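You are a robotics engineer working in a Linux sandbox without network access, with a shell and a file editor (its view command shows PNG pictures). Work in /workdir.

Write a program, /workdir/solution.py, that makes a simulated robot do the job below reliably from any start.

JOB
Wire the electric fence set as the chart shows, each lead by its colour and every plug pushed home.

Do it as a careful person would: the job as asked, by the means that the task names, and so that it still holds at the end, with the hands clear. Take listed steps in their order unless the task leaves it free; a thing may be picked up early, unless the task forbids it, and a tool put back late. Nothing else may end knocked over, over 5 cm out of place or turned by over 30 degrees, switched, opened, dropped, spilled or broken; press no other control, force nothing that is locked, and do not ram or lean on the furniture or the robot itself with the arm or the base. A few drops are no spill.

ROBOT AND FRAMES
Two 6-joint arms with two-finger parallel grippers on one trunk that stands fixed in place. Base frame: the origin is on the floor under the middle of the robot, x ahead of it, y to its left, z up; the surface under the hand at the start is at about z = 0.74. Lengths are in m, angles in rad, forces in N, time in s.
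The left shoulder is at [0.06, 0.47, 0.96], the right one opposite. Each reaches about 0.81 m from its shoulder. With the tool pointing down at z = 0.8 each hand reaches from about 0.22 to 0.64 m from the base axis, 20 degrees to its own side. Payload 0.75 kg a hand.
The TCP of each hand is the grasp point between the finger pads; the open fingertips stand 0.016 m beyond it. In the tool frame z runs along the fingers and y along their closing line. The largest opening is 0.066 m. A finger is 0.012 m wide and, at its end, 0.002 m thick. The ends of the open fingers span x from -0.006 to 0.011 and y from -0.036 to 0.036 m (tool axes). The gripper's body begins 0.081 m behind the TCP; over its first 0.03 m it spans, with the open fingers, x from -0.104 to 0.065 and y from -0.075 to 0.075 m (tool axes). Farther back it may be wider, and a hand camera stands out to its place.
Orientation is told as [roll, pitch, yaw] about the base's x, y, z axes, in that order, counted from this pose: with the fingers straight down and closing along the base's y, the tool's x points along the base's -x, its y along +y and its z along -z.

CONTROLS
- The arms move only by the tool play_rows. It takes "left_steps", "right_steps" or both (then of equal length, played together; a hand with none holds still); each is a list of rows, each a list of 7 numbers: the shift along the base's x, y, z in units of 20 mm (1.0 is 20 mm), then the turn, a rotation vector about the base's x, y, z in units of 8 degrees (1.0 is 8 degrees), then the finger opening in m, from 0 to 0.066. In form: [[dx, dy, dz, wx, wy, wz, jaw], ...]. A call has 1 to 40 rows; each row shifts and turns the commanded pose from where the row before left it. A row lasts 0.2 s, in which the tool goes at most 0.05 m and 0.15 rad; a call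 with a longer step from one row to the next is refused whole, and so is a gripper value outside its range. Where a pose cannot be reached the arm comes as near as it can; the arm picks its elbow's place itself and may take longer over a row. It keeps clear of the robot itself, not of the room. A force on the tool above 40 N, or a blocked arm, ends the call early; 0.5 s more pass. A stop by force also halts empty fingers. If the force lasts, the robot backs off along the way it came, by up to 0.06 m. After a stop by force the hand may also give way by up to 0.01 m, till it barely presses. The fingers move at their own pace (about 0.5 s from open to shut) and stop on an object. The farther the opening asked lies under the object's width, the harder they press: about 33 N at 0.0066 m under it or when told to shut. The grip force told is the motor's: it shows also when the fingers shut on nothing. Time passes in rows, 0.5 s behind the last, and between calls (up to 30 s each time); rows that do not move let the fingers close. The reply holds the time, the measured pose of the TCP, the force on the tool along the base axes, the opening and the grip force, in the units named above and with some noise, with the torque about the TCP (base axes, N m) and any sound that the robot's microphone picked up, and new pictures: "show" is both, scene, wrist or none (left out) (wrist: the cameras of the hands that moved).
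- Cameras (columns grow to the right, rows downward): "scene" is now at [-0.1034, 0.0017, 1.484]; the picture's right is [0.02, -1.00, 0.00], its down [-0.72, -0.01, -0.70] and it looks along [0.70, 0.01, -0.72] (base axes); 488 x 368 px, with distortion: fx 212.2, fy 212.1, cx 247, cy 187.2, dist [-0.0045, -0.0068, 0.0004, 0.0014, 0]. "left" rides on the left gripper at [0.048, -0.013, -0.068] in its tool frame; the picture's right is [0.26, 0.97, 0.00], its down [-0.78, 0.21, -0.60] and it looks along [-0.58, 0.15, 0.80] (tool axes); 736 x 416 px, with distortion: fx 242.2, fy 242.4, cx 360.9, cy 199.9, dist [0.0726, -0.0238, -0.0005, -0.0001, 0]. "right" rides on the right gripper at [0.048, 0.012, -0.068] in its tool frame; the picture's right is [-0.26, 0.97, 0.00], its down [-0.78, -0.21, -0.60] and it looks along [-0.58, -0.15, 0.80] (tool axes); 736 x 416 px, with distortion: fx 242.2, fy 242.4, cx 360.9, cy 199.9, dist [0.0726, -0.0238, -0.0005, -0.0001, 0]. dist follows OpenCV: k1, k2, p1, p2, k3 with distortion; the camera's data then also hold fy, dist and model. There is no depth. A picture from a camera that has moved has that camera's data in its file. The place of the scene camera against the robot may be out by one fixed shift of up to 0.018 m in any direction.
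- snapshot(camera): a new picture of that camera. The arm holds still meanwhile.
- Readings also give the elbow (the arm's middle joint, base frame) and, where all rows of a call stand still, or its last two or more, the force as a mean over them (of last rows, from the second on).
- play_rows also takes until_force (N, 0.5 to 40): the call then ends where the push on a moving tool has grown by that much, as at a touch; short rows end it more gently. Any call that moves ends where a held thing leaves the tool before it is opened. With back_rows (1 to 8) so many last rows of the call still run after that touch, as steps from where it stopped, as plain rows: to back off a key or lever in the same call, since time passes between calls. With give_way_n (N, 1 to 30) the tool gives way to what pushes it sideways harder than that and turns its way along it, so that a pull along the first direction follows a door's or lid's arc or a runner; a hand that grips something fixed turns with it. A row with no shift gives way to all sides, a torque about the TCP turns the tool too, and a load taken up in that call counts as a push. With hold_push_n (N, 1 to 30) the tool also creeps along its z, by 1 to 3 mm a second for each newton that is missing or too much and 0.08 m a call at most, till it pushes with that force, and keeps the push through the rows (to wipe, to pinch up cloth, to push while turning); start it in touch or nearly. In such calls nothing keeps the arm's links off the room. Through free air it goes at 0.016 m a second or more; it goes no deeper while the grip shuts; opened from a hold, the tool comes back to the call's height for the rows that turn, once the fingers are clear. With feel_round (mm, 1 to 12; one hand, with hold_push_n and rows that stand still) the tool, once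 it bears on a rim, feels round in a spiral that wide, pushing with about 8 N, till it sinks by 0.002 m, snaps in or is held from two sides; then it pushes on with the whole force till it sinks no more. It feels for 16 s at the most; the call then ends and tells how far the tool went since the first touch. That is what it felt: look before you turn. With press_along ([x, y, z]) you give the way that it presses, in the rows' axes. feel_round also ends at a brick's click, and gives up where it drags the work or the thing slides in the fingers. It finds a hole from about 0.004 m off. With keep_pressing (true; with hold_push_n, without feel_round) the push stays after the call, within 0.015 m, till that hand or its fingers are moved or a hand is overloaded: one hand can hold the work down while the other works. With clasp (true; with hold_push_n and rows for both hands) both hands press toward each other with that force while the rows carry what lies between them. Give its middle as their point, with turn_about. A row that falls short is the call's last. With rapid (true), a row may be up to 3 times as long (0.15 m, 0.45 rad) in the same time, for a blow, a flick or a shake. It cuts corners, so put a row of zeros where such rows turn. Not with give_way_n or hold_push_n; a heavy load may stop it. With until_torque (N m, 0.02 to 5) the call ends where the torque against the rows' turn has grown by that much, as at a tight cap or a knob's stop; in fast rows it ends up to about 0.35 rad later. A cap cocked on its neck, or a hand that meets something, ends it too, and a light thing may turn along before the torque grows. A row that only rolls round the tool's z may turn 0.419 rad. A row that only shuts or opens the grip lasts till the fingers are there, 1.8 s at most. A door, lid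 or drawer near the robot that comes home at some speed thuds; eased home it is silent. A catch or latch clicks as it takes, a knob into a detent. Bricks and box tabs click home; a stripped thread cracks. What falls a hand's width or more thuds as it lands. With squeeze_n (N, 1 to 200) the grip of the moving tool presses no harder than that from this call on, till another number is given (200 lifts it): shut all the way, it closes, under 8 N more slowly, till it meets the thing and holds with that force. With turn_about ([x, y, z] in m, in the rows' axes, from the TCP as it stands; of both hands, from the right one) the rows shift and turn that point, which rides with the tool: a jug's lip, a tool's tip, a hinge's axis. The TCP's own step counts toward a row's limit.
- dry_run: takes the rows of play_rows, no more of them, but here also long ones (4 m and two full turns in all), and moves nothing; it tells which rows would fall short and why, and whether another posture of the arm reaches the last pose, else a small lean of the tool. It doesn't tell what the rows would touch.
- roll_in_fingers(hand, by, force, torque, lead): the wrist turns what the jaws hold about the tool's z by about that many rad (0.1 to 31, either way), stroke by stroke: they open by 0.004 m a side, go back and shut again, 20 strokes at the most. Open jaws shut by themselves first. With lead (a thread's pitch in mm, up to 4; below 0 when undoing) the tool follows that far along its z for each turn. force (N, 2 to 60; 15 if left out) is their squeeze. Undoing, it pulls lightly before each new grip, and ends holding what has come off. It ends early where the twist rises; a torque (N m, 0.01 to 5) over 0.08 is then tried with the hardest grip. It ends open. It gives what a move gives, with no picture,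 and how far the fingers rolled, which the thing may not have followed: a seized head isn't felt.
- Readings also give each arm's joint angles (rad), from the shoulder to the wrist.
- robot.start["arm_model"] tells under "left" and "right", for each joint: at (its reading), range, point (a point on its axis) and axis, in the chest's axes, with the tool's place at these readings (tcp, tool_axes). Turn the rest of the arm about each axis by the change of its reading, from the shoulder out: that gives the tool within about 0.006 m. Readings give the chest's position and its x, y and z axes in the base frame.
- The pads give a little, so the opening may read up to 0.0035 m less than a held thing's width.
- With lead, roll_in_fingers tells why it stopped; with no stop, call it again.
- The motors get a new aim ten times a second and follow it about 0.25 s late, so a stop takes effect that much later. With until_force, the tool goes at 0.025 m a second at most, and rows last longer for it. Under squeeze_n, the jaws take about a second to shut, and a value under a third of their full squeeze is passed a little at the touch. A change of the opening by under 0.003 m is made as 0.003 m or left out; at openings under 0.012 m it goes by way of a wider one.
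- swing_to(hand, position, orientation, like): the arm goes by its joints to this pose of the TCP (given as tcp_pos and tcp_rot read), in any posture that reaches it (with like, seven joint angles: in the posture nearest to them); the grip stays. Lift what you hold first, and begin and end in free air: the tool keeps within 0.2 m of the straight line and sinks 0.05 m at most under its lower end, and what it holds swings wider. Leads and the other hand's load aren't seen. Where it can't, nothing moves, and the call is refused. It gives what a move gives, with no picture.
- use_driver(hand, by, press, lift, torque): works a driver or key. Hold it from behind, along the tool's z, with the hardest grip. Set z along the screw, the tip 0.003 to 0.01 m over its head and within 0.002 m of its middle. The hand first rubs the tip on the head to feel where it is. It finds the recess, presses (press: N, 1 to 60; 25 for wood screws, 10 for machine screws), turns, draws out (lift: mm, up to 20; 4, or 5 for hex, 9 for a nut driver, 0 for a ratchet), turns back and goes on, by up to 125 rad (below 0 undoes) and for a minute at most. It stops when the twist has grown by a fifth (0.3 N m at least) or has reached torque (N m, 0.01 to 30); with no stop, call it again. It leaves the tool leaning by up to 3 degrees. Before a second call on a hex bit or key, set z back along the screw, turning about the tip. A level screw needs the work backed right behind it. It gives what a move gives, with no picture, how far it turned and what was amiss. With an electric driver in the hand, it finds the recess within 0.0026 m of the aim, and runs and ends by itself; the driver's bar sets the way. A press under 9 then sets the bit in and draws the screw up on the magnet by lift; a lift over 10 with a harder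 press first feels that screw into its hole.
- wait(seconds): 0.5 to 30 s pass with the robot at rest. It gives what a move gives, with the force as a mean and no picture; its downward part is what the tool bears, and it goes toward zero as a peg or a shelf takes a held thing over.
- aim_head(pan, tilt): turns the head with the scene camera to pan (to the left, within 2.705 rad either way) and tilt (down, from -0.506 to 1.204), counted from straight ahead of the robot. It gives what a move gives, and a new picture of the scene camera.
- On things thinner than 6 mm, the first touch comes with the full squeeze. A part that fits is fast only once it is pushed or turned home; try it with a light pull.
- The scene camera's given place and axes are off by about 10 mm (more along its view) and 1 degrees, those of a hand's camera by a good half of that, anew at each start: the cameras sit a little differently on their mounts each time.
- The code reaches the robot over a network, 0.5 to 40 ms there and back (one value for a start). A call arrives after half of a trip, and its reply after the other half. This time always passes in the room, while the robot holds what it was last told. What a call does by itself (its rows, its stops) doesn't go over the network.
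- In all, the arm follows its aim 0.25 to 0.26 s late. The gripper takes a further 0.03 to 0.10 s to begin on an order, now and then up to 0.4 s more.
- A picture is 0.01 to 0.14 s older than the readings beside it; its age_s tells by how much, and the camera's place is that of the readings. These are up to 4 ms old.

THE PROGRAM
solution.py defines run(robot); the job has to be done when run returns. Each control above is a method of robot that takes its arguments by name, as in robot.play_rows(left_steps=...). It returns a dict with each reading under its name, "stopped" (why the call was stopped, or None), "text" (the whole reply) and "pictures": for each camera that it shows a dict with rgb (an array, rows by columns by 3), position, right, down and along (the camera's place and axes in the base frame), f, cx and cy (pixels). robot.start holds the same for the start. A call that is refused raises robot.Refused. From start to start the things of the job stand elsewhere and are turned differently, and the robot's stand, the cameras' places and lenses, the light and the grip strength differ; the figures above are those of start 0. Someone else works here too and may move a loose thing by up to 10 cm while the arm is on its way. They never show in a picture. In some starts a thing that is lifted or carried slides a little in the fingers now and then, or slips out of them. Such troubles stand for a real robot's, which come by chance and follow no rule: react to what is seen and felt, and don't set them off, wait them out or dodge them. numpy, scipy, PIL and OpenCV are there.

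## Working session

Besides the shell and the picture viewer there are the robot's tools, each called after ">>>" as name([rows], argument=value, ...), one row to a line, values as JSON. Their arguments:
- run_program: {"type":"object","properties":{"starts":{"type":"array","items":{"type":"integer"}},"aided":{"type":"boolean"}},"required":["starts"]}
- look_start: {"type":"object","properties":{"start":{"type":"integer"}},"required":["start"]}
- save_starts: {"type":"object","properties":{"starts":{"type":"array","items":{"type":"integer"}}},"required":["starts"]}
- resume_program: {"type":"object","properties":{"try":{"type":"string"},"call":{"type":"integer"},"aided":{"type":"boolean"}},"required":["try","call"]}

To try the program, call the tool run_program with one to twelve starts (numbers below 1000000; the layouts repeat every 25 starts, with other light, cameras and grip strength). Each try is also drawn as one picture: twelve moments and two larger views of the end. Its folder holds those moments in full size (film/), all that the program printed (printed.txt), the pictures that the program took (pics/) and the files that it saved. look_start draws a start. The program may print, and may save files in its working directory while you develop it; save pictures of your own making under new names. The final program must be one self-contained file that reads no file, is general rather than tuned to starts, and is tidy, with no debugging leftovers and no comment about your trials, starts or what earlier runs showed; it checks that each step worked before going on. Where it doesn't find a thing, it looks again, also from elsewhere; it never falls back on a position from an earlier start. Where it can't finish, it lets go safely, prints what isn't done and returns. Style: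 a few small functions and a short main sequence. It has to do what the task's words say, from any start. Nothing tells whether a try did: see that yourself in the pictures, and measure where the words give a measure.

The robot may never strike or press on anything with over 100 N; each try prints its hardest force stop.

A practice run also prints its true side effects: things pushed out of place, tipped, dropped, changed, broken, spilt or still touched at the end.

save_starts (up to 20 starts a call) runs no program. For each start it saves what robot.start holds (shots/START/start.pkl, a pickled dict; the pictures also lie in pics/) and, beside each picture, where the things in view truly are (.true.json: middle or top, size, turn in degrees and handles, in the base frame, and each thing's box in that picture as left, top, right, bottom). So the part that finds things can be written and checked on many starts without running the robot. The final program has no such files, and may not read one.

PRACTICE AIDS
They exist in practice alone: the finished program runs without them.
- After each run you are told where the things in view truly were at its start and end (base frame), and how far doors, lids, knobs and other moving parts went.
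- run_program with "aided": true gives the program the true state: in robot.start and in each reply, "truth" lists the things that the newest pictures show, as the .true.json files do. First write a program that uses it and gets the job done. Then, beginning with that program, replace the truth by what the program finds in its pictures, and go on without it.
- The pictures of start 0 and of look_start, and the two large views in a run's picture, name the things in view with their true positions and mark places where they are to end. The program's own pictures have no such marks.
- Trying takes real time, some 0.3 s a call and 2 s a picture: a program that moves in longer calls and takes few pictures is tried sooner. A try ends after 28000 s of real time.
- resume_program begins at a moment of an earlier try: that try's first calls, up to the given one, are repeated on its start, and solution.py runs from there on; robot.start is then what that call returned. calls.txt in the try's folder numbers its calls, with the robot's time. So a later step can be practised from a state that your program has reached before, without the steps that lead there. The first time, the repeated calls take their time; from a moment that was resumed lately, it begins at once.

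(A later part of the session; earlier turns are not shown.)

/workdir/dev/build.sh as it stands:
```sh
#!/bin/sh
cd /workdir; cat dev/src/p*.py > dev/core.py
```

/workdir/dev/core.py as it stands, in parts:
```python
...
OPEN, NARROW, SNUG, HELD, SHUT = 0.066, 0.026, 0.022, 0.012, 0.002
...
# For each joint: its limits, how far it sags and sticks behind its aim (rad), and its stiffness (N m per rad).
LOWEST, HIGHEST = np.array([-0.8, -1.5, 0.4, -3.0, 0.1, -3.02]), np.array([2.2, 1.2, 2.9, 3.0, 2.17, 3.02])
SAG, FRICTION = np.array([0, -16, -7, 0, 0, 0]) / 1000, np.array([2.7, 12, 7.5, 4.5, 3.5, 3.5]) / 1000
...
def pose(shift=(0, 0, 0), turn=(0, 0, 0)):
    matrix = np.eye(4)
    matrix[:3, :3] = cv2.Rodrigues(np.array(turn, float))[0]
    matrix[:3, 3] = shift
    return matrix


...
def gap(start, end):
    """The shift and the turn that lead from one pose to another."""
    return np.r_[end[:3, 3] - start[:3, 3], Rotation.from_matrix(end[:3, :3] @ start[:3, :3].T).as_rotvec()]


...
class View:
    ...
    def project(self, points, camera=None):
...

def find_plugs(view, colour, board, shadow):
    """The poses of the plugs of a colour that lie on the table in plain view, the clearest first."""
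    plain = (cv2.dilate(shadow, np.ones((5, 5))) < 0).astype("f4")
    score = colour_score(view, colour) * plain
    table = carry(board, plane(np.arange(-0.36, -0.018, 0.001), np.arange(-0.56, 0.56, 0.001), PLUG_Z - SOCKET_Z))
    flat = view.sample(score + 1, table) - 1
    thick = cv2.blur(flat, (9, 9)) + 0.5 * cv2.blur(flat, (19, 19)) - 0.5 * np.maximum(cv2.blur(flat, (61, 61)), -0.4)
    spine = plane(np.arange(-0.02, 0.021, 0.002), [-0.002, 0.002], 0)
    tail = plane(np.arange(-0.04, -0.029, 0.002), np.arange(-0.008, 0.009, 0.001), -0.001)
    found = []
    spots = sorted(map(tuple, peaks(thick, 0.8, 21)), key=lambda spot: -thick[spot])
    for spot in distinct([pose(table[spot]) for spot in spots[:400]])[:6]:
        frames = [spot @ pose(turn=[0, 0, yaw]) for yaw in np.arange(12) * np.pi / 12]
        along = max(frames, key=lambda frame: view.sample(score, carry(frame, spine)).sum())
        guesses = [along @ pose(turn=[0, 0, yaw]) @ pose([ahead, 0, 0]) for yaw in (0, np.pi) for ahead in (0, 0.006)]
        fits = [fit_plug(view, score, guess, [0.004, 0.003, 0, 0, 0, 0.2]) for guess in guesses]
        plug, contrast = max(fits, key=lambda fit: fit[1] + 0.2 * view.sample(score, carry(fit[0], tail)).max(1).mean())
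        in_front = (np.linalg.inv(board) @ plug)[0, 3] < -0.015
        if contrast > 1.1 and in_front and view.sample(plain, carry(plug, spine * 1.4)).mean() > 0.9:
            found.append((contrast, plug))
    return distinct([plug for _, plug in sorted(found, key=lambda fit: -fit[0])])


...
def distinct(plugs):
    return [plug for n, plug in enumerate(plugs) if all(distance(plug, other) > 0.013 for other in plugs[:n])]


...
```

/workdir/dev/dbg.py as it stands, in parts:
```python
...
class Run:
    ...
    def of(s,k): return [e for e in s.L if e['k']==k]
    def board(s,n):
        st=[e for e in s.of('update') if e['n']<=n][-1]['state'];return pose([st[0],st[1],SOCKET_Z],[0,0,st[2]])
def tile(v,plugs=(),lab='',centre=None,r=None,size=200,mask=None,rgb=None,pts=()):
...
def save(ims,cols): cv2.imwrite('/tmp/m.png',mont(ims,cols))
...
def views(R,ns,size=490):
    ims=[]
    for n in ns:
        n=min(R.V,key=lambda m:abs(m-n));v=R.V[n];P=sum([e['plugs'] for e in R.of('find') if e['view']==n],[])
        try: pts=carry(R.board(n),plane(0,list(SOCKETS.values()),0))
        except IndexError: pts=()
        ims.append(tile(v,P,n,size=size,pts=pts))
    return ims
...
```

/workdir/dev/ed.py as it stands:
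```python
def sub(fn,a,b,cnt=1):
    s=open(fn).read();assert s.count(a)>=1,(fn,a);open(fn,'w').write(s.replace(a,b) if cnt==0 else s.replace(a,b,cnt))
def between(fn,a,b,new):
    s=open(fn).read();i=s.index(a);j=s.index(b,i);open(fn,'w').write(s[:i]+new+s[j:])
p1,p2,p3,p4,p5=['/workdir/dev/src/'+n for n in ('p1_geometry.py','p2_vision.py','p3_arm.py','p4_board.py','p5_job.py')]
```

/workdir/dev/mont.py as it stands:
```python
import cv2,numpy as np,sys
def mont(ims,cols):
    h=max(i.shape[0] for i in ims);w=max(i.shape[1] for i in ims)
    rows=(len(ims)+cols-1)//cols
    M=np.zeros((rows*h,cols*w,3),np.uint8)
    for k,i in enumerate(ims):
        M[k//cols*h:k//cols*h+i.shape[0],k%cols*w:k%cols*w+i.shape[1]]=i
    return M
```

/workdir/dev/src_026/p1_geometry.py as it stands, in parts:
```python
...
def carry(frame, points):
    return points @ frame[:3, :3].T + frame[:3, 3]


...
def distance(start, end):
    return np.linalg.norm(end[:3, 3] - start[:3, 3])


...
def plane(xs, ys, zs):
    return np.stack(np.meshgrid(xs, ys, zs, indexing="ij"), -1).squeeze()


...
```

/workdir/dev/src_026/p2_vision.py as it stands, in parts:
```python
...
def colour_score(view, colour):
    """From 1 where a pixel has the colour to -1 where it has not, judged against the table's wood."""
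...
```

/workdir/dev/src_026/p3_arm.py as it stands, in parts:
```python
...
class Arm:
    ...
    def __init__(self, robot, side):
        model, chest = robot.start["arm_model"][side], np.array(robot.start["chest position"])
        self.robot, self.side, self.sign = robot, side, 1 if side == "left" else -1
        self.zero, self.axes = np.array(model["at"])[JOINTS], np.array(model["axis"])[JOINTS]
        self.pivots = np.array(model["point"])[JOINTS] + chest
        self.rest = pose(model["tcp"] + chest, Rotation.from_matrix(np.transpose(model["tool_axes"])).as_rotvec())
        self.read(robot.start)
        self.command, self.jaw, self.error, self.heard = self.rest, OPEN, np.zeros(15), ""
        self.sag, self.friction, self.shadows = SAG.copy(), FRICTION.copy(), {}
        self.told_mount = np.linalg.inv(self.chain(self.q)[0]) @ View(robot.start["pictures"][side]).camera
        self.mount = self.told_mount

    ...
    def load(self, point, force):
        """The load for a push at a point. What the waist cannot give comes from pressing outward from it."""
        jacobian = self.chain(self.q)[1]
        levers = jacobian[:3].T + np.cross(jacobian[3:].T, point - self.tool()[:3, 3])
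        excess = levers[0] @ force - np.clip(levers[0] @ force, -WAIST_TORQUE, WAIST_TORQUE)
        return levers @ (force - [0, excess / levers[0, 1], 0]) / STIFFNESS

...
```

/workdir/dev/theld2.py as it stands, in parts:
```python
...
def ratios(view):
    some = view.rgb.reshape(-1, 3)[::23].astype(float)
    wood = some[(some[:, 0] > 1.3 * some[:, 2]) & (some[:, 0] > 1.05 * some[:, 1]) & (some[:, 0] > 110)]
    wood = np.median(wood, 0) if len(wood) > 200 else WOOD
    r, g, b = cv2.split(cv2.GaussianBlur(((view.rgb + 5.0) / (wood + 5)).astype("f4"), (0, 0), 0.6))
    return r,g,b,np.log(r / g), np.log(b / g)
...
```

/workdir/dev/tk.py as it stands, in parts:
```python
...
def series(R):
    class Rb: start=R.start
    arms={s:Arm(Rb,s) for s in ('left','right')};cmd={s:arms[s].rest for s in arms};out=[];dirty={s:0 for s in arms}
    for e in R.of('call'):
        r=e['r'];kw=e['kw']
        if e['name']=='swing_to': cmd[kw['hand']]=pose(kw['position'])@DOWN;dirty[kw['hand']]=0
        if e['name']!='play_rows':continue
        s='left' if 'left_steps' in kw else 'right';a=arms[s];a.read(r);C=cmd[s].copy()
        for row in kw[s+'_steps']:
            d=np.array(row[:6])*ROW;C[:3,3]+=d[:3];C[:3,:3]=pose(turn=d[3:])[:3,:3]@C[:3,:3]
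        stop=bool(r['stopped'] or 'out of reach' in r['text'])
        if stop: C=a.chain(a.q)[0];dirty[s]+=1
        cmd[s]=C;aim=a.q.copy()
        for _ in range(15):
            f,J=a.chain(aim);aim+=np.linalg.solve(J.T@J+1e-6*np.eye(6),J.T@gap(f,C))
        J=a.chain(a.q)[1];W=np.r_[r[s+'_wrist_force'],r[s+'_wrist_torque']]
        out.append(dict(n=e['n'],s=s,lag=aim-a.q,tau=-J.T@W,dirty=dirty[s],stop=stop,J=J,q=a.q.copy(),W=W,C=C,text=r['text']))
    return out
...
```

View /tmp/m.png

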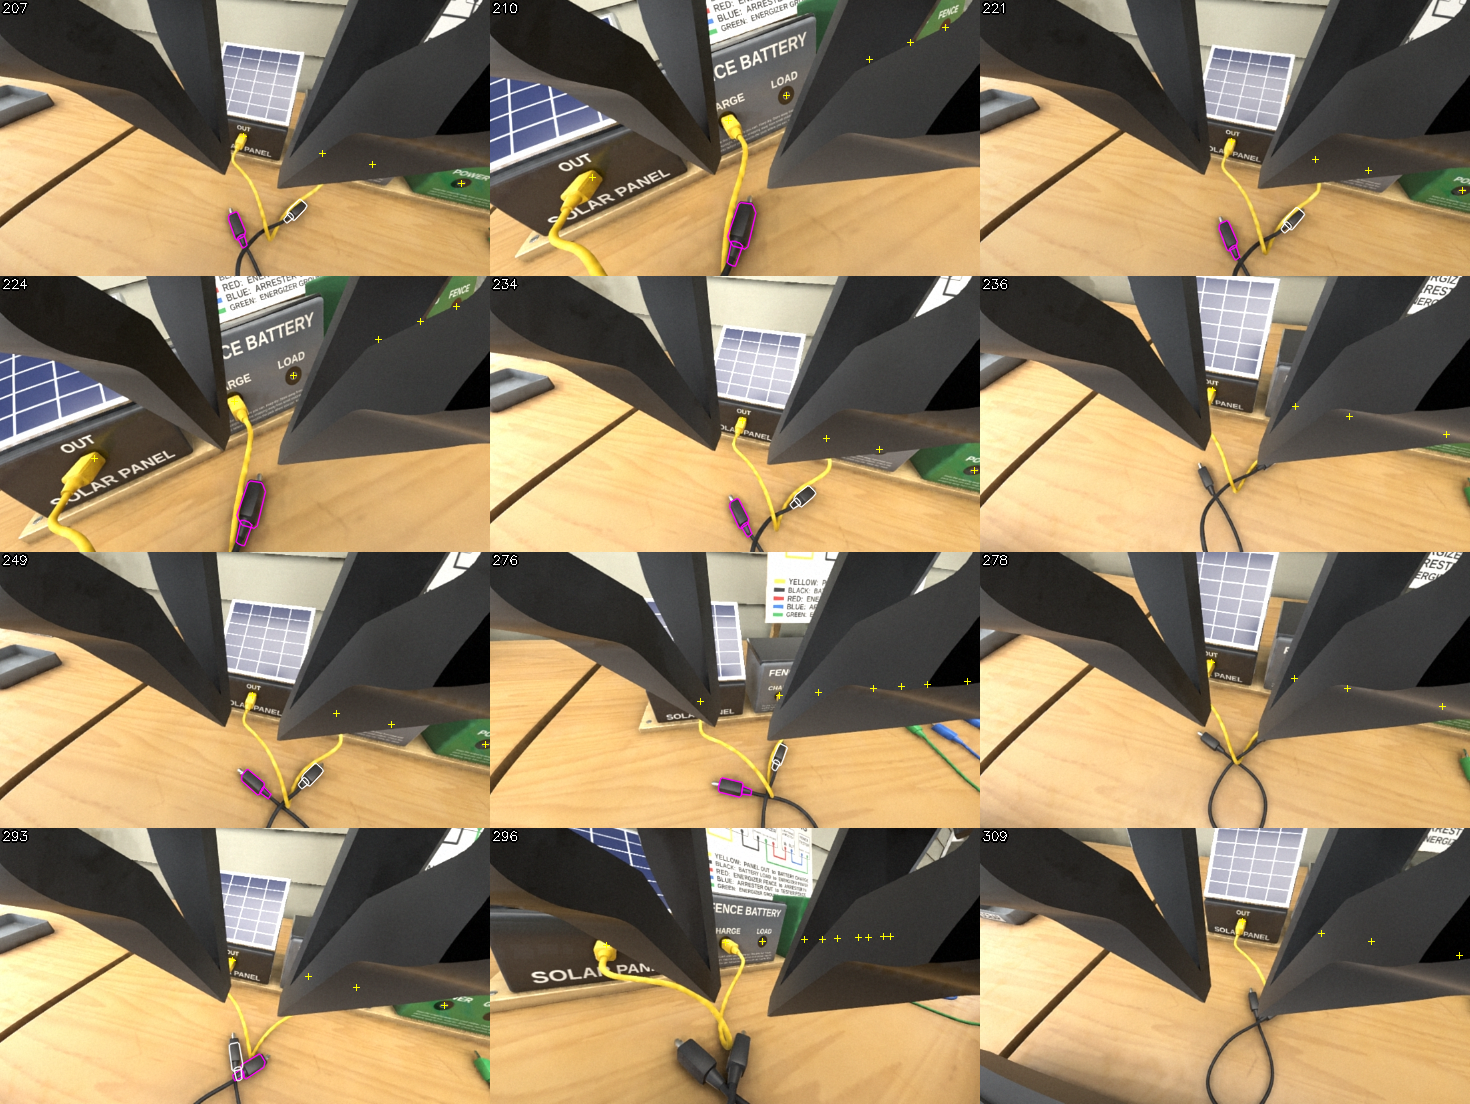

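```bash
cd /workdir/dev; python3 - <<'E'
from dbg import *
import re
R=Run('26_start43')
for e in R.of('call'):
    if e['n'] in (314,315,316,231,217,259): print(e['n'],e['name'],np.round(e['kw'].get('left_steps'),3).tolist(),'\n   ',e['r']['text'][:520].replace('\n',' | '),e['r']['left_wrist_force'],e['r']['left_joint angles'],'\n')
print(R.start['arm_model']['left']['range'])
R=Run('26_start40')
for e in R.L:
    if e['k']=='move' and 138<e['n']<146: print(e['n'],e['side'],'tgt',e['target'][:3,3]*1e3,'got',e['tool'][:3,3]*1e3,'q',np.round(e['q'],2).tolist(),'w%.1f'%(e['w']*1e3))
    if e['k']=='call' and 140<e['n']<145: print(e['n'],np.round(e['kw'].get('left_steps'),3).tolist(),e['r']['left_wrist_force'],e['r']['left_width'])
print([n for n in R.V if 130<n<160]);save(views(R,[135,138,148]),3)
E
```

```text
217 play_rows [[0.196, -0.067, 0.613, -0.024, -0.178, -0.016, 0.026], [0.0, 0.0, 0.0, 0.0, 0.0, 0.0, 0.026], [0.0, 0.0, 0.0, 0.0, 0.0, 0.0, 0.026]] 
    time: 357.0 | left_tcp_pos: [0.3665, 0.2761, 0.7751] | left_tcp_rot: [0.396, -0.278, -0.801] | left_wrist_force: [-2.4, 2.0, 5.1] | left_mean force: [-2.69, 3.37, 7.07] | left_wrist_torque: [-0.18, 0.1, -0.21] | left_width: 0.0258 | left_gripper_force: 0.1 | left_joint angles: [0.775, 0.368, 0.0, 2.293, -1.133, 0.431, 1.068] | left_elbow: [0.1769, 0.3559, 1.2181] | right_tcp_pos: [0.3283, -0.4701, 0.9965] | right_tcp_rot: [0.002, 0.012, 0.002] | right_wrist_force: [-0.5, 1.0, 0.4] | right_mean force: [-0.06, 0.13, 0.18] | right_wrist_torque:  [-2.4, 2.0, 5.1] [0.775, 0.368, 0.0, 2.293, -1.133, 0.431, 1.068] 

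231 play_rows [[0.25, -0.262, 0.714, -0.058, -0.233, -0.047, 0.026], [0.0, 0.0, 0.0, 0.0, 0.0, 0.0, 0.026], [0.0, 0.0, 0.0, 0.0, 0.0, 0.0, 0.026]] 
    time: 380.6 | left_tcp_pos: [0.3634, 0.2719, 0.7673] | left_tcp_rot: [0.391, -0.258, -0.799] | left_wrist_force: [2.0, -0.8, -7.0] | left_wrist_torque: [-0.24, 0.04, -0.16] | left_width: 0.0258 | left_gripper_force: 0.0 | left_joint angles: [0.789, 0.398, 0.0, 2.276, -1.108, 0.438, 1.056] | left_elbow: [0.18, 0.3489, 1.214] | right_tcp_pos: [0.3283, -0.4701, 0.9965] | right_tcp_rot: [0.002, 0.012, 0.002] | right_wrist_force: [-0.6, 0.0, -0.8] | right_wrist_torque: [0.01, 0.02, -0.01] | right_width: 0.0262 | right_gripper_force: 0.1 | right_join [2.0, -0.8, -7.0] [0.789, 0.398, 0.0, 2.276, -1.108, 0.438, 1.056] 

259 play_rows [[0.039, -0.059, 0.56, 0.029, -0.129, -0.085, 0.026], [0.0, 0.0, 0.0, 0.0, 0.0, 0.0, 0.026], [0.0, 0.0, 0.0, 0.0, 0.0, 0.0, 0.026]] 
    time: 425.2 | left_tcp_pos: [0.3646, 0.2749, 0.7749] | left_tcp_rot: [0.395, -0.276, -0.773] | left_wrist_force: [-3.4, 2.4, 7.5] | left_wrist_torque: [-0.22, 0.15, -0.14] | left_width: 0.0252 | left_gripper_force: 0.0 | left_joint angles: [0.785, 0.372, 0.0, 2.286, -1.107, 0.449, 1.075] | left_elbow: [0.1759, 0.354, 1.2179] | right_tcp_pos: [0.3283, -0.4702, 0.9965] | right_tcp_rot: [0.002, 0.012, 0.002] | right_wrist_force: [0.2, -0.1, -0.5] | right_wrist_torque: [0.0, 0.0, 0.02] | right_width: 0.0262 | right_gripper_force: 0.0 | right_joint  [-3.4, 2.4, 7.5] [0.785, 0.372, 0.0, 2.286, -1.107, 0.449, 1.075] 

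314 play_rows [[0.005, -0.005, 0.006, -0.004, -0.0, 0.03, 0.022], [0.0, 0.0, 0.0, 0.0, 0.0, 0.0, 0.022], [0.0, 0.0, 0.0, 0.0, 0.0, 0.0, 0.022]] 
    time: 548.2 | left_tcp_pos: [0.2282, 0.366, 0.7765] | left_tcp_rot: [0.021, -0.005, -0.293] | left_wrist_force: [-1.1, 0.4, -1.2] | left_mean force: [-1.04, 0.15, -0.44] | left_wrist_torque: [-0.04, -0.12, -0.06] | left_width: 0.0222 | left_gripper_force: 0.1 | left_joint angles: [0.574, 0.084, 0.0, 2.669, -0.056, 0.391, 0.332] | left_elbow: [0.131, 0.4238, 1.2541] | right_tcp_pos: [0.3283, -0.4701, 0.9965] | right_tcp_rot: [0.002, 0.012, 0.002] | right_wrist_force: [-0.8, -0.2, -0.5] | right_mean force: [-0.25, 0.05, -0.14] | right_wrist_tor [-1.1, 0.4, -1.2] [0.574, 0.084, 0.0, 2.669, -0.056, 0.391, 0.332] 

315 play_rows [[-0.171, 0.104, -0.333, 0.034, 0.057, -0.049, 0.022], [-0.016, -0.001, -0.229, -0.001, 0.009, -0.009, 0.022], [-0.016, -0.001, -0.229, -0.002, 0.008, -0.008, 0.022], [-0.016, -0.001, -0.229, -0.003, 0.008, -0.007, 0.022]] 
    time: 549.3 | left_tcp_pos: [0.2284, 0.3659, 0.7671] | left_tcp_rot: [0.021, -0.003, -0.293] | left_wrist_force: [1.4, -0.9, 2.2] | left_wrist_torque: [0.01, -0.03, 0.07] | left_width: 0.0222 | left_gripper_force: 0.1 | left_joint angles: [0.574, 0.131, 0.0, 2.67, -0.061, 0.344, 0.339] | left_elbow: [0.1429, 0.4168, 1.2499] | left hand out of reach, approached as far as the arm can: row 3 (row 3: the arm would meet the robot's body; short by 0.005 m and 0.0 rad) | right_tcp_pos: [0.3283, -0.4701, 0.9965] | right_tcp_rot: [0.002, 0.012,  [1.4, -0.9, 2.2] [0.574, 0.131, 0.0, 2.67, -0.061, 0.344, 0.339] 

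316 play_rows [[-0.02, -0.008, -0.013, 0.034, 0.017, 0.009, 0.026], [0.0, 0.0, 0.0, 0.0, 0.0, 0.0, 0.026], [0.0, 0.0, 0.0, 0.0, 0.0, 0.0, 0.026]] 
    time: 550.5 | left_tcp_pos: [0.2281, 0.3661, 0.767] | left_tcp_rot: [0.021, -0.003, -0.295] | left_wrist_force: [1.7, -0.2, 3.8] | left_mean force: [1.55, -0.55, 3.51] | left_wrist_torque: [0.07, 0.05, -0.04] | left_width: 0.0262 | left_gripper_force: 0.0 | left_joint angles: [0.574, 0.131, 0.0, 2.67, -0.061, 0.344, 0.337] | left_elbow: [0.1429, 0.4168, 1.2499] | right_tcp_pos: [0.3283, -0.4701, 0.9965] | right_tcp_rot: [0.002, 0.012, 0.002] | right_wrist_force: [-0.7, 0.0, 0.3] | right_mean force: [0.0, 0.07, -0.06] | right_wrist_torque: [0. [1.7, -0.2, 3.8] [0.574, 0.131, 0.0, 2.67, -0.061, 0.344, 0.337] 

[[-3.05433, 3.05433], [-1.81514, 1.22173], [0.0, 0.0], [0.03491, 3.10669], [-3.05433, 3.05433], [-1.8326, 2.19911], [-3.05433, 3.05433]]
139 left tgt [338.5 231.5 789. ] got [339.  231.8 788.8] q [0.6, 0.3, 2.38, 1.53, 0.22, -2.02] w1.7
140 left tgt [338.5 231.5 777. ] got [337.5 231.6 776.8] q [0.6, 0.34, 2.38, 1.71, 0.22, -2.22] w1.7
141 [[-0.029, 0.007, -0.008, 0.019, 0.007, -0.025, 0.022], [0.0, 0.0, 0.0, 0.0, 0.0, 0.0, 0.022], [0.0, 0.0, 0.0, 0.0, 0.0, 0.0, 0.022]] [1.8, -1.6, 0.5] 0.0217
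142 [[0.031, -0.058, -0.35, -0.026, 0.022, -0.021, 0.022], [-0.016, 0.013, -0.244, 0.007, 0.024, 0.011, 0.022], [-0.017, 0.012, -0.244, 0.01, 0.02, 0.01, 0.022], [-0.017, 0.011, -0.243, 0.012, 0.015, 0.009, 0.022]] [-11.4, 11.5, 19.9] 0.0227
142 left tgt [338.5 231.5 759. ] got [339.5 231.8 760.4] q [0.6, 0.4, 2.38, 1.98, 0.23, -2.5] w22.7
143 [[0.034, 0.035, 0.217, 0.008, -0.129, -0.054, 0.0], [0.0, 0.0, 0.0, 0.0, 0.0, 0.0, 0.0], [0.0, 0.0, 0.0, 0.0, 0.0, 0.0, 0.0]] [0.9, -0.2, -1.5] 0.0167
144 [[0.025, -0.008, -0.047, -0.007, 0.001, -0.016, 0.0], [0.0, 0.0, 0.0, 0.0, 0.0, 0.0, 0.0], [0.0, 0.0, 0.0, 0.0, 0.0, 0.0, 0.0]] [0.0, -0.5, 1.1] 0.0119
144 left tgt [335.6 228.4 761.1] got [338.  228.5 761.8] q [0.61, 0.4, 2.38, 2.01, 0.24, -2.53] w11.9
145 left tgt [335.6 228.4 763. ] got [337.1 228.7 761.8] q [0.61, 0.4, 2.38, 1.99, 0.24, -2.5] w11.9
[135, 138, 150, 153]
```

View /tmp/m.png

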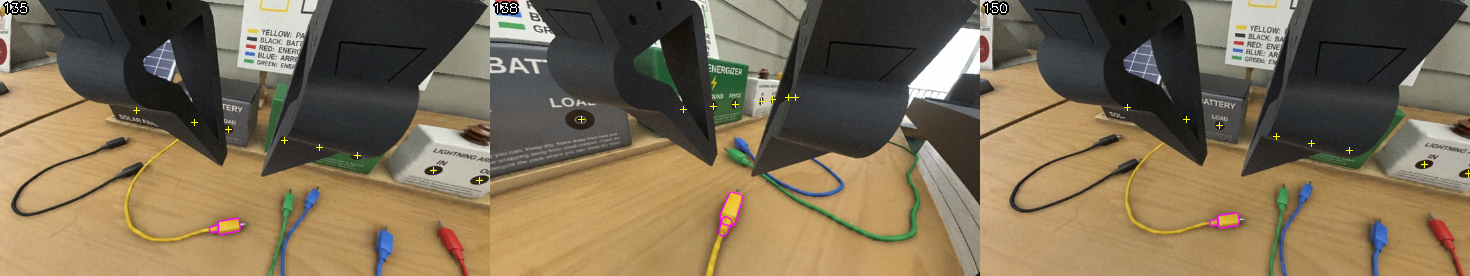

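```bash
cd /workdir/dev; python3 - <<'E'
from dbg import *
import core
np.set_printoptions(precision=2)
for d in sorted(glob.glob('/workdir/runs/02[13456]_*')):
    R=Run(d.split('/')[-1]);M=[e for e in R.of('move') if e['q'][2]>2.55]
    oor=[(e['n'],e['r']['text'].split('as far as the arm can:')[1][:70].split('|')[0],np.round(e['r'][('left' if 'left_steps' in e['kw'] else 'right')+'_joint angles'],2).tolist()) for e in R.of('call') if 'out of reach' in e['r']['text']]
    if M or oor: print(d[-11:],len(M),'max elbow %.2f'%max([e['q'][2] for e in M] or [0]),'low: %.2f'%max([e['q'][2] for e in M if e['tool'][2,3]<.8] or [0]),oor[:2])
R=Run('26_start43')
f=core.fit_plug
for n in (296,302):
    v=R.V[n];res=[]
    def g(*a,**k):
        r=f(*a,**k);res.append('%s c%.2f'%((gap(np.eye(4),np.linalg.inv(R.board(n))@r[0])[[0,1,5]]*[1e3,1e3,57.3]).round(),r[1]));return r
    core.fit_plug=g;find_plugs(v,'black',R.board(n),R.sv[v.side]['shadows'][NARROW]);core.fit_plug=f;print(n,*res,sep='\n   ')
E
```

```text
025_start15 9 max elbow 2.61 low: 2.56 []
025_start28 15 max elbow 2.62 low: 2.58 []
026_start40 10 max elbow 2.60 low: 2.56 []
026_start42 1 max elbow 2.57 low: 0.00 []
026_start43 127 max elbow 2.72 low: 2.67 [(315, " row 3 (row 3: the arm would meet the robot's body; short by 0.005 m a", [0.57, 0.13, 0.0, 2.67, -0.06, 0.34, 0.34]), (352, " row 3 (row 3: the arm would meet the robot's body; short by 0.004 m a", [0.58, 0.13, 0.0, 2.67, -0.06, 0.35, 0.39])]
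296
   [-131.  320.   29.] c0.93
   [-132.  319.   27.] c0.98
   [-139.  315. -144.] c1.02
   [-140.  314. -143.] c0.94
   [-131.  319.   28.] c0.96
   [-131.  319.   28.] c0.99
   [-140.  314. -143.] c1.03
   [-140.  314. -142.] c1.01
302
   [-131.  319.   27.] c1.02
   [-131.  319.   27.] c1.04
   [-140.  314. -140.] c1.06
   [-140.  314. -140.] c1.03
   [-131.  320.   27.] c1.04
   [-131.  319.   28.] c0.95
   [-139.  314. -142.] c0.99
   [-140.  314. -141.] c1.00
```

```bash
cd /workdir/dev; python3 - <<'E'
from ed import *
sub(p1,'np.array([2.2, 1.2, 2.9, 3.0, 2.17, 3.02])','np.array([2.2, 1.2, 2.9, 3.0, 2.17, 3.02])')
sub(p2,'''def find_plugs(view, colour, board, shadow):
    """The poses of the plugs of a colour that lie on the table in plain view, the clearest first."""''','''def find_plugs(view, colour, board, shadow, least=1.1, hints=()):
    """The poses of the plugs of a colour that lie on the table in plain view, the clearest first."""''')
sub(p2,'distinct([pose(table[spot]) for spot in spots[:400]])[:6]','distinct([*hints, *(pose(table[spot]) for spot in spots[:400])])[:6]')
sub(p2,'if contrast > 1.1 and','if contrast > least and')
E
sh build.sh; python3 - <<'E'
from dbg import *
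import core
ims=[]
for name,col,pairs in (('26_start43','black',((293,296),(299,302),(299,305))),('25_start21','black',((271,274),(277,280))),('25_start28','green',((626,632),))):
  R=Run(name)
  for a,n in pairs:
    v=R.V[n];H=[e for e in R.of('find') if e['view']==a][0]['plugs'][:1]
    P=find_plugs(v,col,R.board(n),R.sv[v.side]['shadows'][NARROW],0.8,H)
    loc=lambda p:(gap(np.eye(4),np.linalg.inv(R.board(n))@p)[[0,1,5]]*[1e3,1e3,57.3]).round()
    print(name,n,'hint',*map(loc,H),'->',*map(loc,P));ims.append(tile(v,P,n,v.project(H[0][:3,3]),90,size=240))
save(ims,6)
E
```

```text
26_start43 296 hint [-135.  296.  -45.] -> [-131.  319.   28.]
26_start43 302 hint [-134.  296.  -46.] -> [-140.  314. -140.]
26_start43 305 hint [-134.  296.  -46.] -> [-134.  296.  -46.]
25_start21 274 hint [-132.  316.   49.] -> [-133.  313.   47.]
25_start21 280 hint [-132.  316.   49.] -> [-142.  306. -144.]
25_start28 632 hint [ -72. -315.    1.] -> [ -70. -314.    2.]
```

View /tmp/m.png

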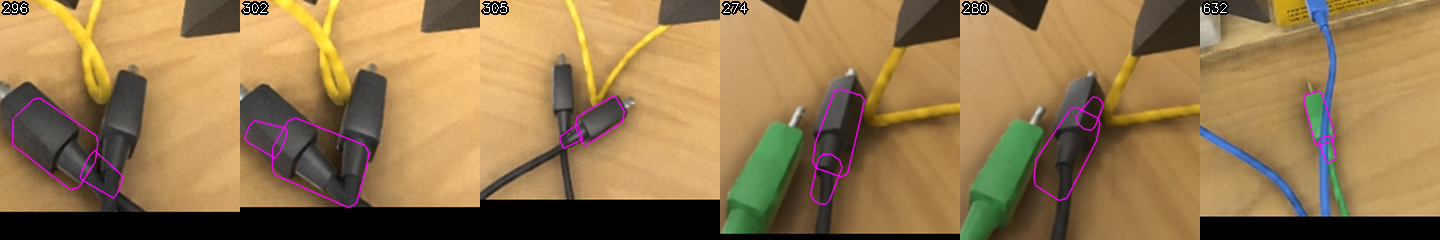

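```bash
cd /workdir/dev; python3 - <<'E'
from dbg import *
from theld2 import ratios
ims=[]
np.set_printoptions(precision=2)
for name,a,n in (('26_start43',293,296),('26_start43',299,305),('25_start21',271,274)):
    R=Run(name);v=R.V[n];H=[e for e in R.of('find') if e['view']==a][0]['plugs'][:1];c=v.project(H[0][:3,3])
    s=colour_score(v,'black');r,g,b,redder,bluer=ratios(v);sh=R.sv[v.side]['shadows'][NARROW]
    f=lambda x,lo,hi:np.dstack([np.clip((x-lo)/(hi-lo),0,1)*255]*3).astype('u1')
    ims+=[tile(v,H,n,c,80,size=240,mask=sh),tile(v,(),'score',c,80,size=240,rgb=f(s,-1,1)),tile(v,(),'r 0..1',c,80,size=240,rgb=f(r,0,1)),tile(v,(),'log b/r 0..1',c,80,size=240,rgb=f(bluer-redder,0,1)),tile(v,(),'redder -.5...5',c,80,size=240,rgb=f(redder,-.5,.5))]
    P=carry(H[0],plane([-.012,-.006,0,.006,.012],[0],[.006]));u=v.project(P).astype(int)
    print(n,[(v.rgb[y,x].tolist(),'r%.2f red%.2f blu%.2f'%(r[y,x],redder[y,x],bluer[y,x])) for x,y in u])
save(ims,5)
E
```

```text
296 [([58, 56, 54], 'r0.27 red-0.20 blu0.42'), ([89, 87, 83], 'r0.40 red-0.20 blu0.42'), ([70, 69, 67], 'r0.32 red-0.21 blu0.43'), ([64, 63, 62], 'r0.29 red-0.22 blu0.43'), ([62, 61, 58], 'r0.29 red-0.22 blu0.41')]
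305 [([54, 54, 51], 'r0.26 red-0.19 blu0.37'), ([89, 88, 85], 'r0.39 red-0.19 blu0.37'), ([85, 84, 81], 'r0.38 red-0.20 blu0.37'), ([71, 67, 66], 'r0.32 red-0.17 blu0.38'), ([63, 62, 59], 'r0.29 red-0.20 blu0.36')]
274 [([51, 48, 46], 'r0.28 red-0.17 blu0.36'), ([85, 84, 81], 'r0.47 red-0.21 blu0.37'), ([89, 87, 84], 'r0.48 red-0.20 blu0.38'), ([90, 89, 87], 'r0.49 red-0.21 blu0.38'), ([89, 86, 85], 'r0.48 red-0.20 blu0.39')]
```

View /tmp/m.png

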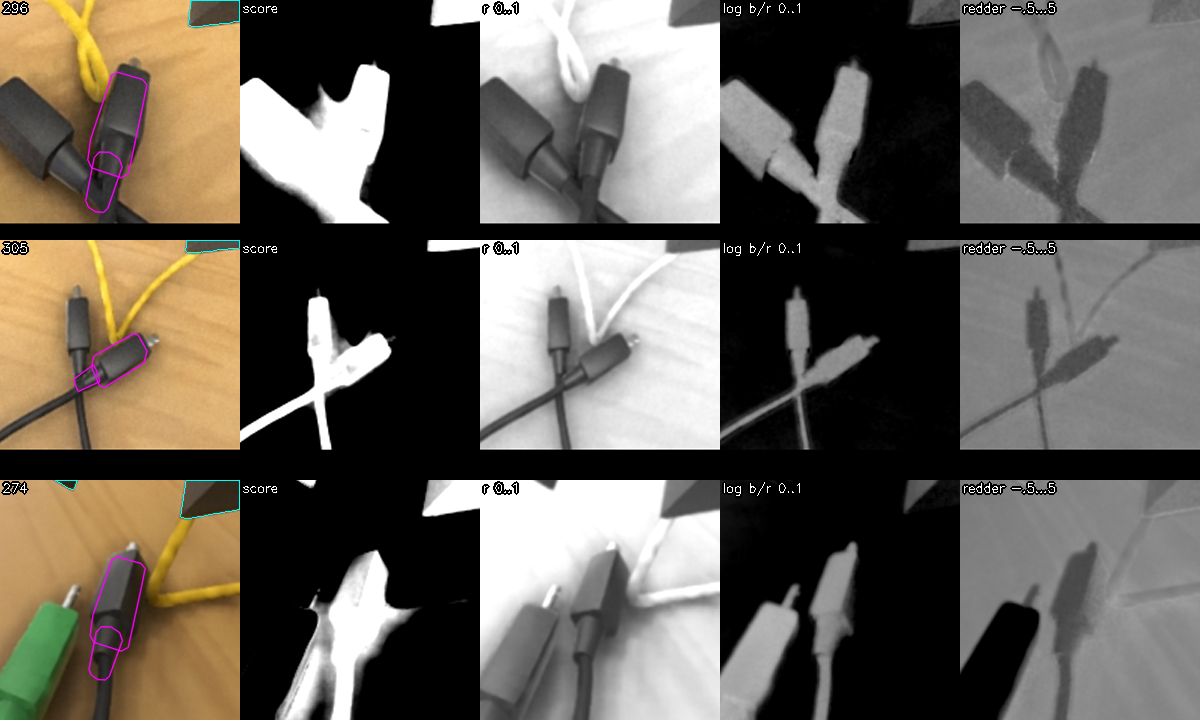

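```bash
cd /workdir/dev; cat > tblack.py <<'E'
from dbg import *
import core
from theld2 import ratios
from multiprocessing import Pool
cv2.setNumThreads(1)
old=core.colour_score
def mk(hue,dark,top):
    def f(view,colour):
        if colour!='black': return old(view,colour)
        r,g,b,redder,bluer=ratios(view)
        return np.clip(np.min([1.5*(top-r+0.25*bluer),0.4-abs(redder+0.1),0.55-abs(bluer-0.22),np.maximum(bluer-redder-hue,3*(dark-r))],0)/0.15,-1,1)
    return f
MODES={'old':old,'a':mk(0.2,0.18,0.47),'b':mk(0.15,0.2,0.55),'c':mk(0.25,0.22,0.55)}
ff=core.fit_plug
def one(d):
    R=Run(d.split('/')[-1]);out=[];seen=set()
    for e in R.of('find'):
        if e['colour']!='black' or (d.endswith('43') and e['n']>330): continue
        v=R.V[e['view']];sv=R.sv[v.side];wide=[u for u in R.of('update') if u['side']==v.side][0]['views'];sh=sv['shadows'][OPEN if v.n in wide else NARROW];row={}
        for m,f in MODES.items():
            core.colour_score=f;C={}
            def g(*a,**k):
                r=ff(*a,**k);C[id(r[0])]=r;return r
            core.fit_plug=g;P=find_plugs(v,'black',e['board'],sh);row[m]=[(p,C[id(p)][1]) for p in P]
        out.append((d.split('/')[-1],v.n,e['board'],row,v.n<=sv['n']))
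    return out
if __name__=='__main__':
    with Pool(2) as p: res=sum(p.map(one,sorted(glob.glob('/workdir/runs/02[1356]_*'))),[])
    pickle.dump(res,open('/tmp/black.pkl','wb'));np.set_printoptions(precision=2)
    for m in MODES:
        c=[c for r in res for p,c in r[3][m]];print(m,len(c),np.percentile(c,[2,10,50,90]))
E
time python3 tblack.py
```

```text
old 499 [1.19 1.51 1.77 1.83]
a 476 [1.15 1.28 1.58 1.74]
b 504 [1.18 1.33 1.63 1.77]
c 497 [1.16 1.32 1.54 1.71]
real	3m13.621s
user	5m45.783s
sys	0m22.301s
```

```bash
cd /workdir/dev; cat > tblack2.py <<'E'
from dbg import *
res=pickle.load(open('/tmp/black.pkl','rb'));m=sys.argv[1];ims=[];D=[];Rs={};lost=[];new=[];mv=[]
for name,n,B,row,early in res:
    O,N=row['old'],row[m]
    for p,c in O:
        k=[(q,e) for q,e in N if distance(p,q)<.013]
        if not k: lost.append((name,n,[p],'L%.1f'%c))
        else:
            g=gap(np.eye(4),np.linalg.inv(p)@k[0][0])
            if abs(g[5])>.2 or np.linalg.norm(g[:2])>.003: mv.append((name,n,[k[0][0],p],'M%.1f>%.1f'%(c,k[0][1])))
            else: D.append(g[[0,1,5]]*[1e3,1e3,57.3])
    for q,e in N:
        if all(distance(p,q)>=.013 for p,c in O): new.append((name,n,[q],'N%.1f'%e))
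print(len(lost),len(new),len(mv),np.mean(D,0),np.std(D,0))
for name,n,P,lab in lost[:20]+new[:20]+mv[:20]:
    if name not in Rs: Rs[name]=Run(name)
    v=Rs[name].V[n];r=.04/np.linalg.norm(P[0][:3,3]-v.camera[:3,3])*242*1.2
    ims.append(tile(v,P,'%s %d %s'%(name[9:],n,lab),v.project(P[0][:3,3]),r,size=140))
save(ims,10)
E
python3 tblack2.py b
```

```text
8 13 39 [0.5 0.8 1.2] [0.8 0.8 1.7]
```

View /tmp/m.png

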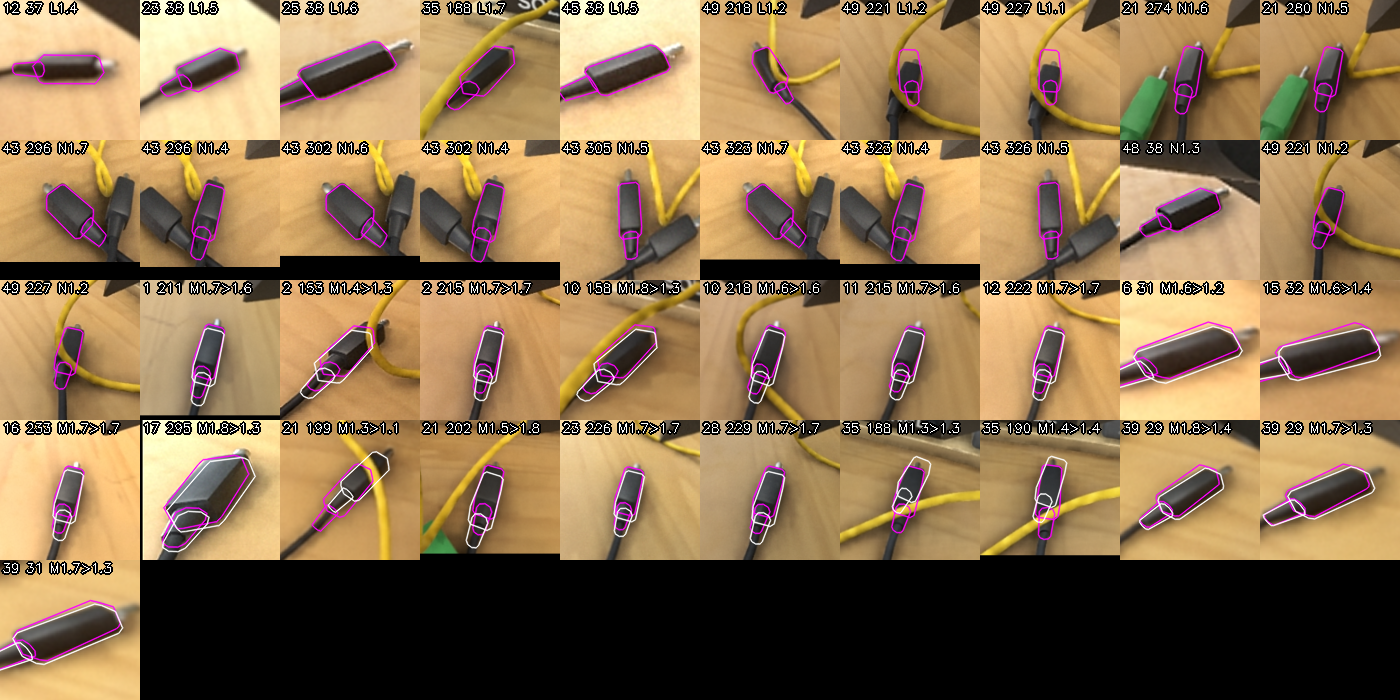

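```bash
cd /workdir/dev; python3 - <<'E'
from ed import *
f='/workdir/dev/tblack.py'
sub(f,'def mk(hue,dark,top):','def mk(hue,dark,top,floor=-1):')
sub(f,'np.maximum(bluer-redder-hue,3*(dark-r))','np.maximum(bluer-redder-hue,3*(dark-r)).clip(floor)')
sub(f,"MODES={'old':old,'a':mk(0.2,0.18,0.47),'b':mk(0.15,0.2,0.55),'c':mk(0.25,0.22,0.55)}","MODES={'old':old,'a':mk(0.1,0.2,0.5,0),'b':mk(0.1,0.2,0.5,-.04),'c':mk(0.08,0.25,0.52,-.07)}")
E
time python3 tblack.py; for m in a c b; do python3 tblack2.py $m; done
```

```text
old 499 [1.19 1.51 1.77 1.83]
a 504 [1.2  1.37 1.64 1.78]
b 503 [1.2  1.36 1.64 1.77]
c 509 [1.22 1.43 1.65 1.78]
6 11 14 [0.2 0.2 0. ] [0.6 0.3 0.7]
3 13 21 [0.3 0.3 0.3] [0.6 0.4 1. ]
8 12 22 [0.3 0.2 0.2] [0.6 0.3 0.8]
real	3m9.406s
user	5m40.022s
sys	0m24.763s
```

View /tmp/m.png

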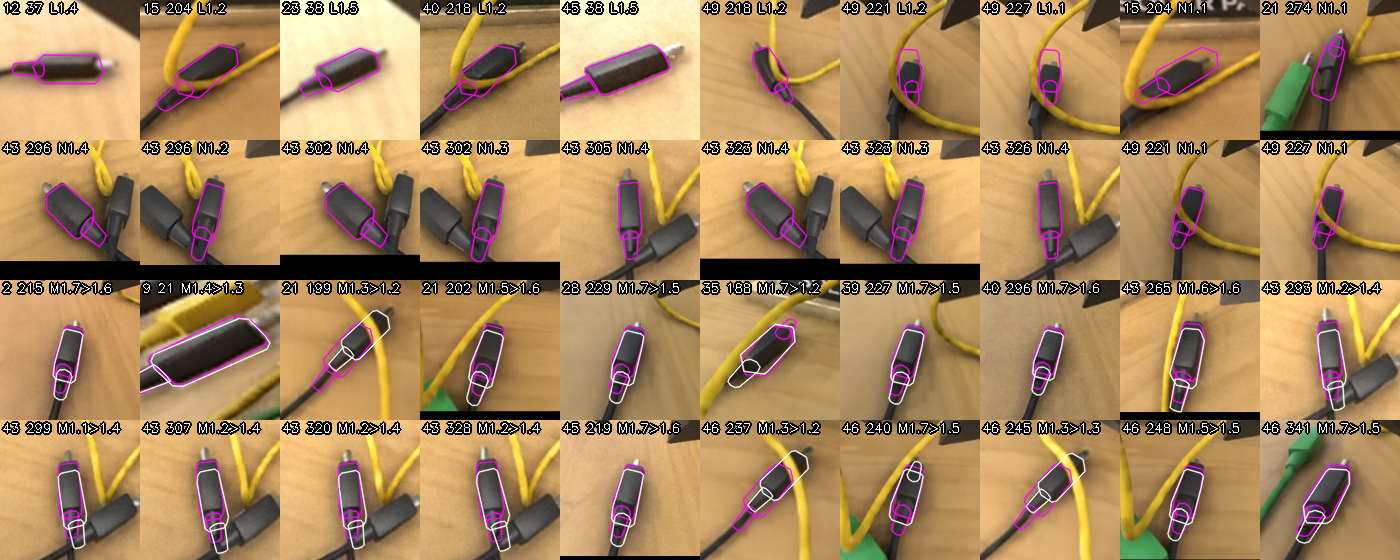

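```bash
cd /workdir/dev; python3 tblack2.py c
```

```text
3 13 21 [0.3 0.3 0.3] [0.6 0.4 1. ]
```

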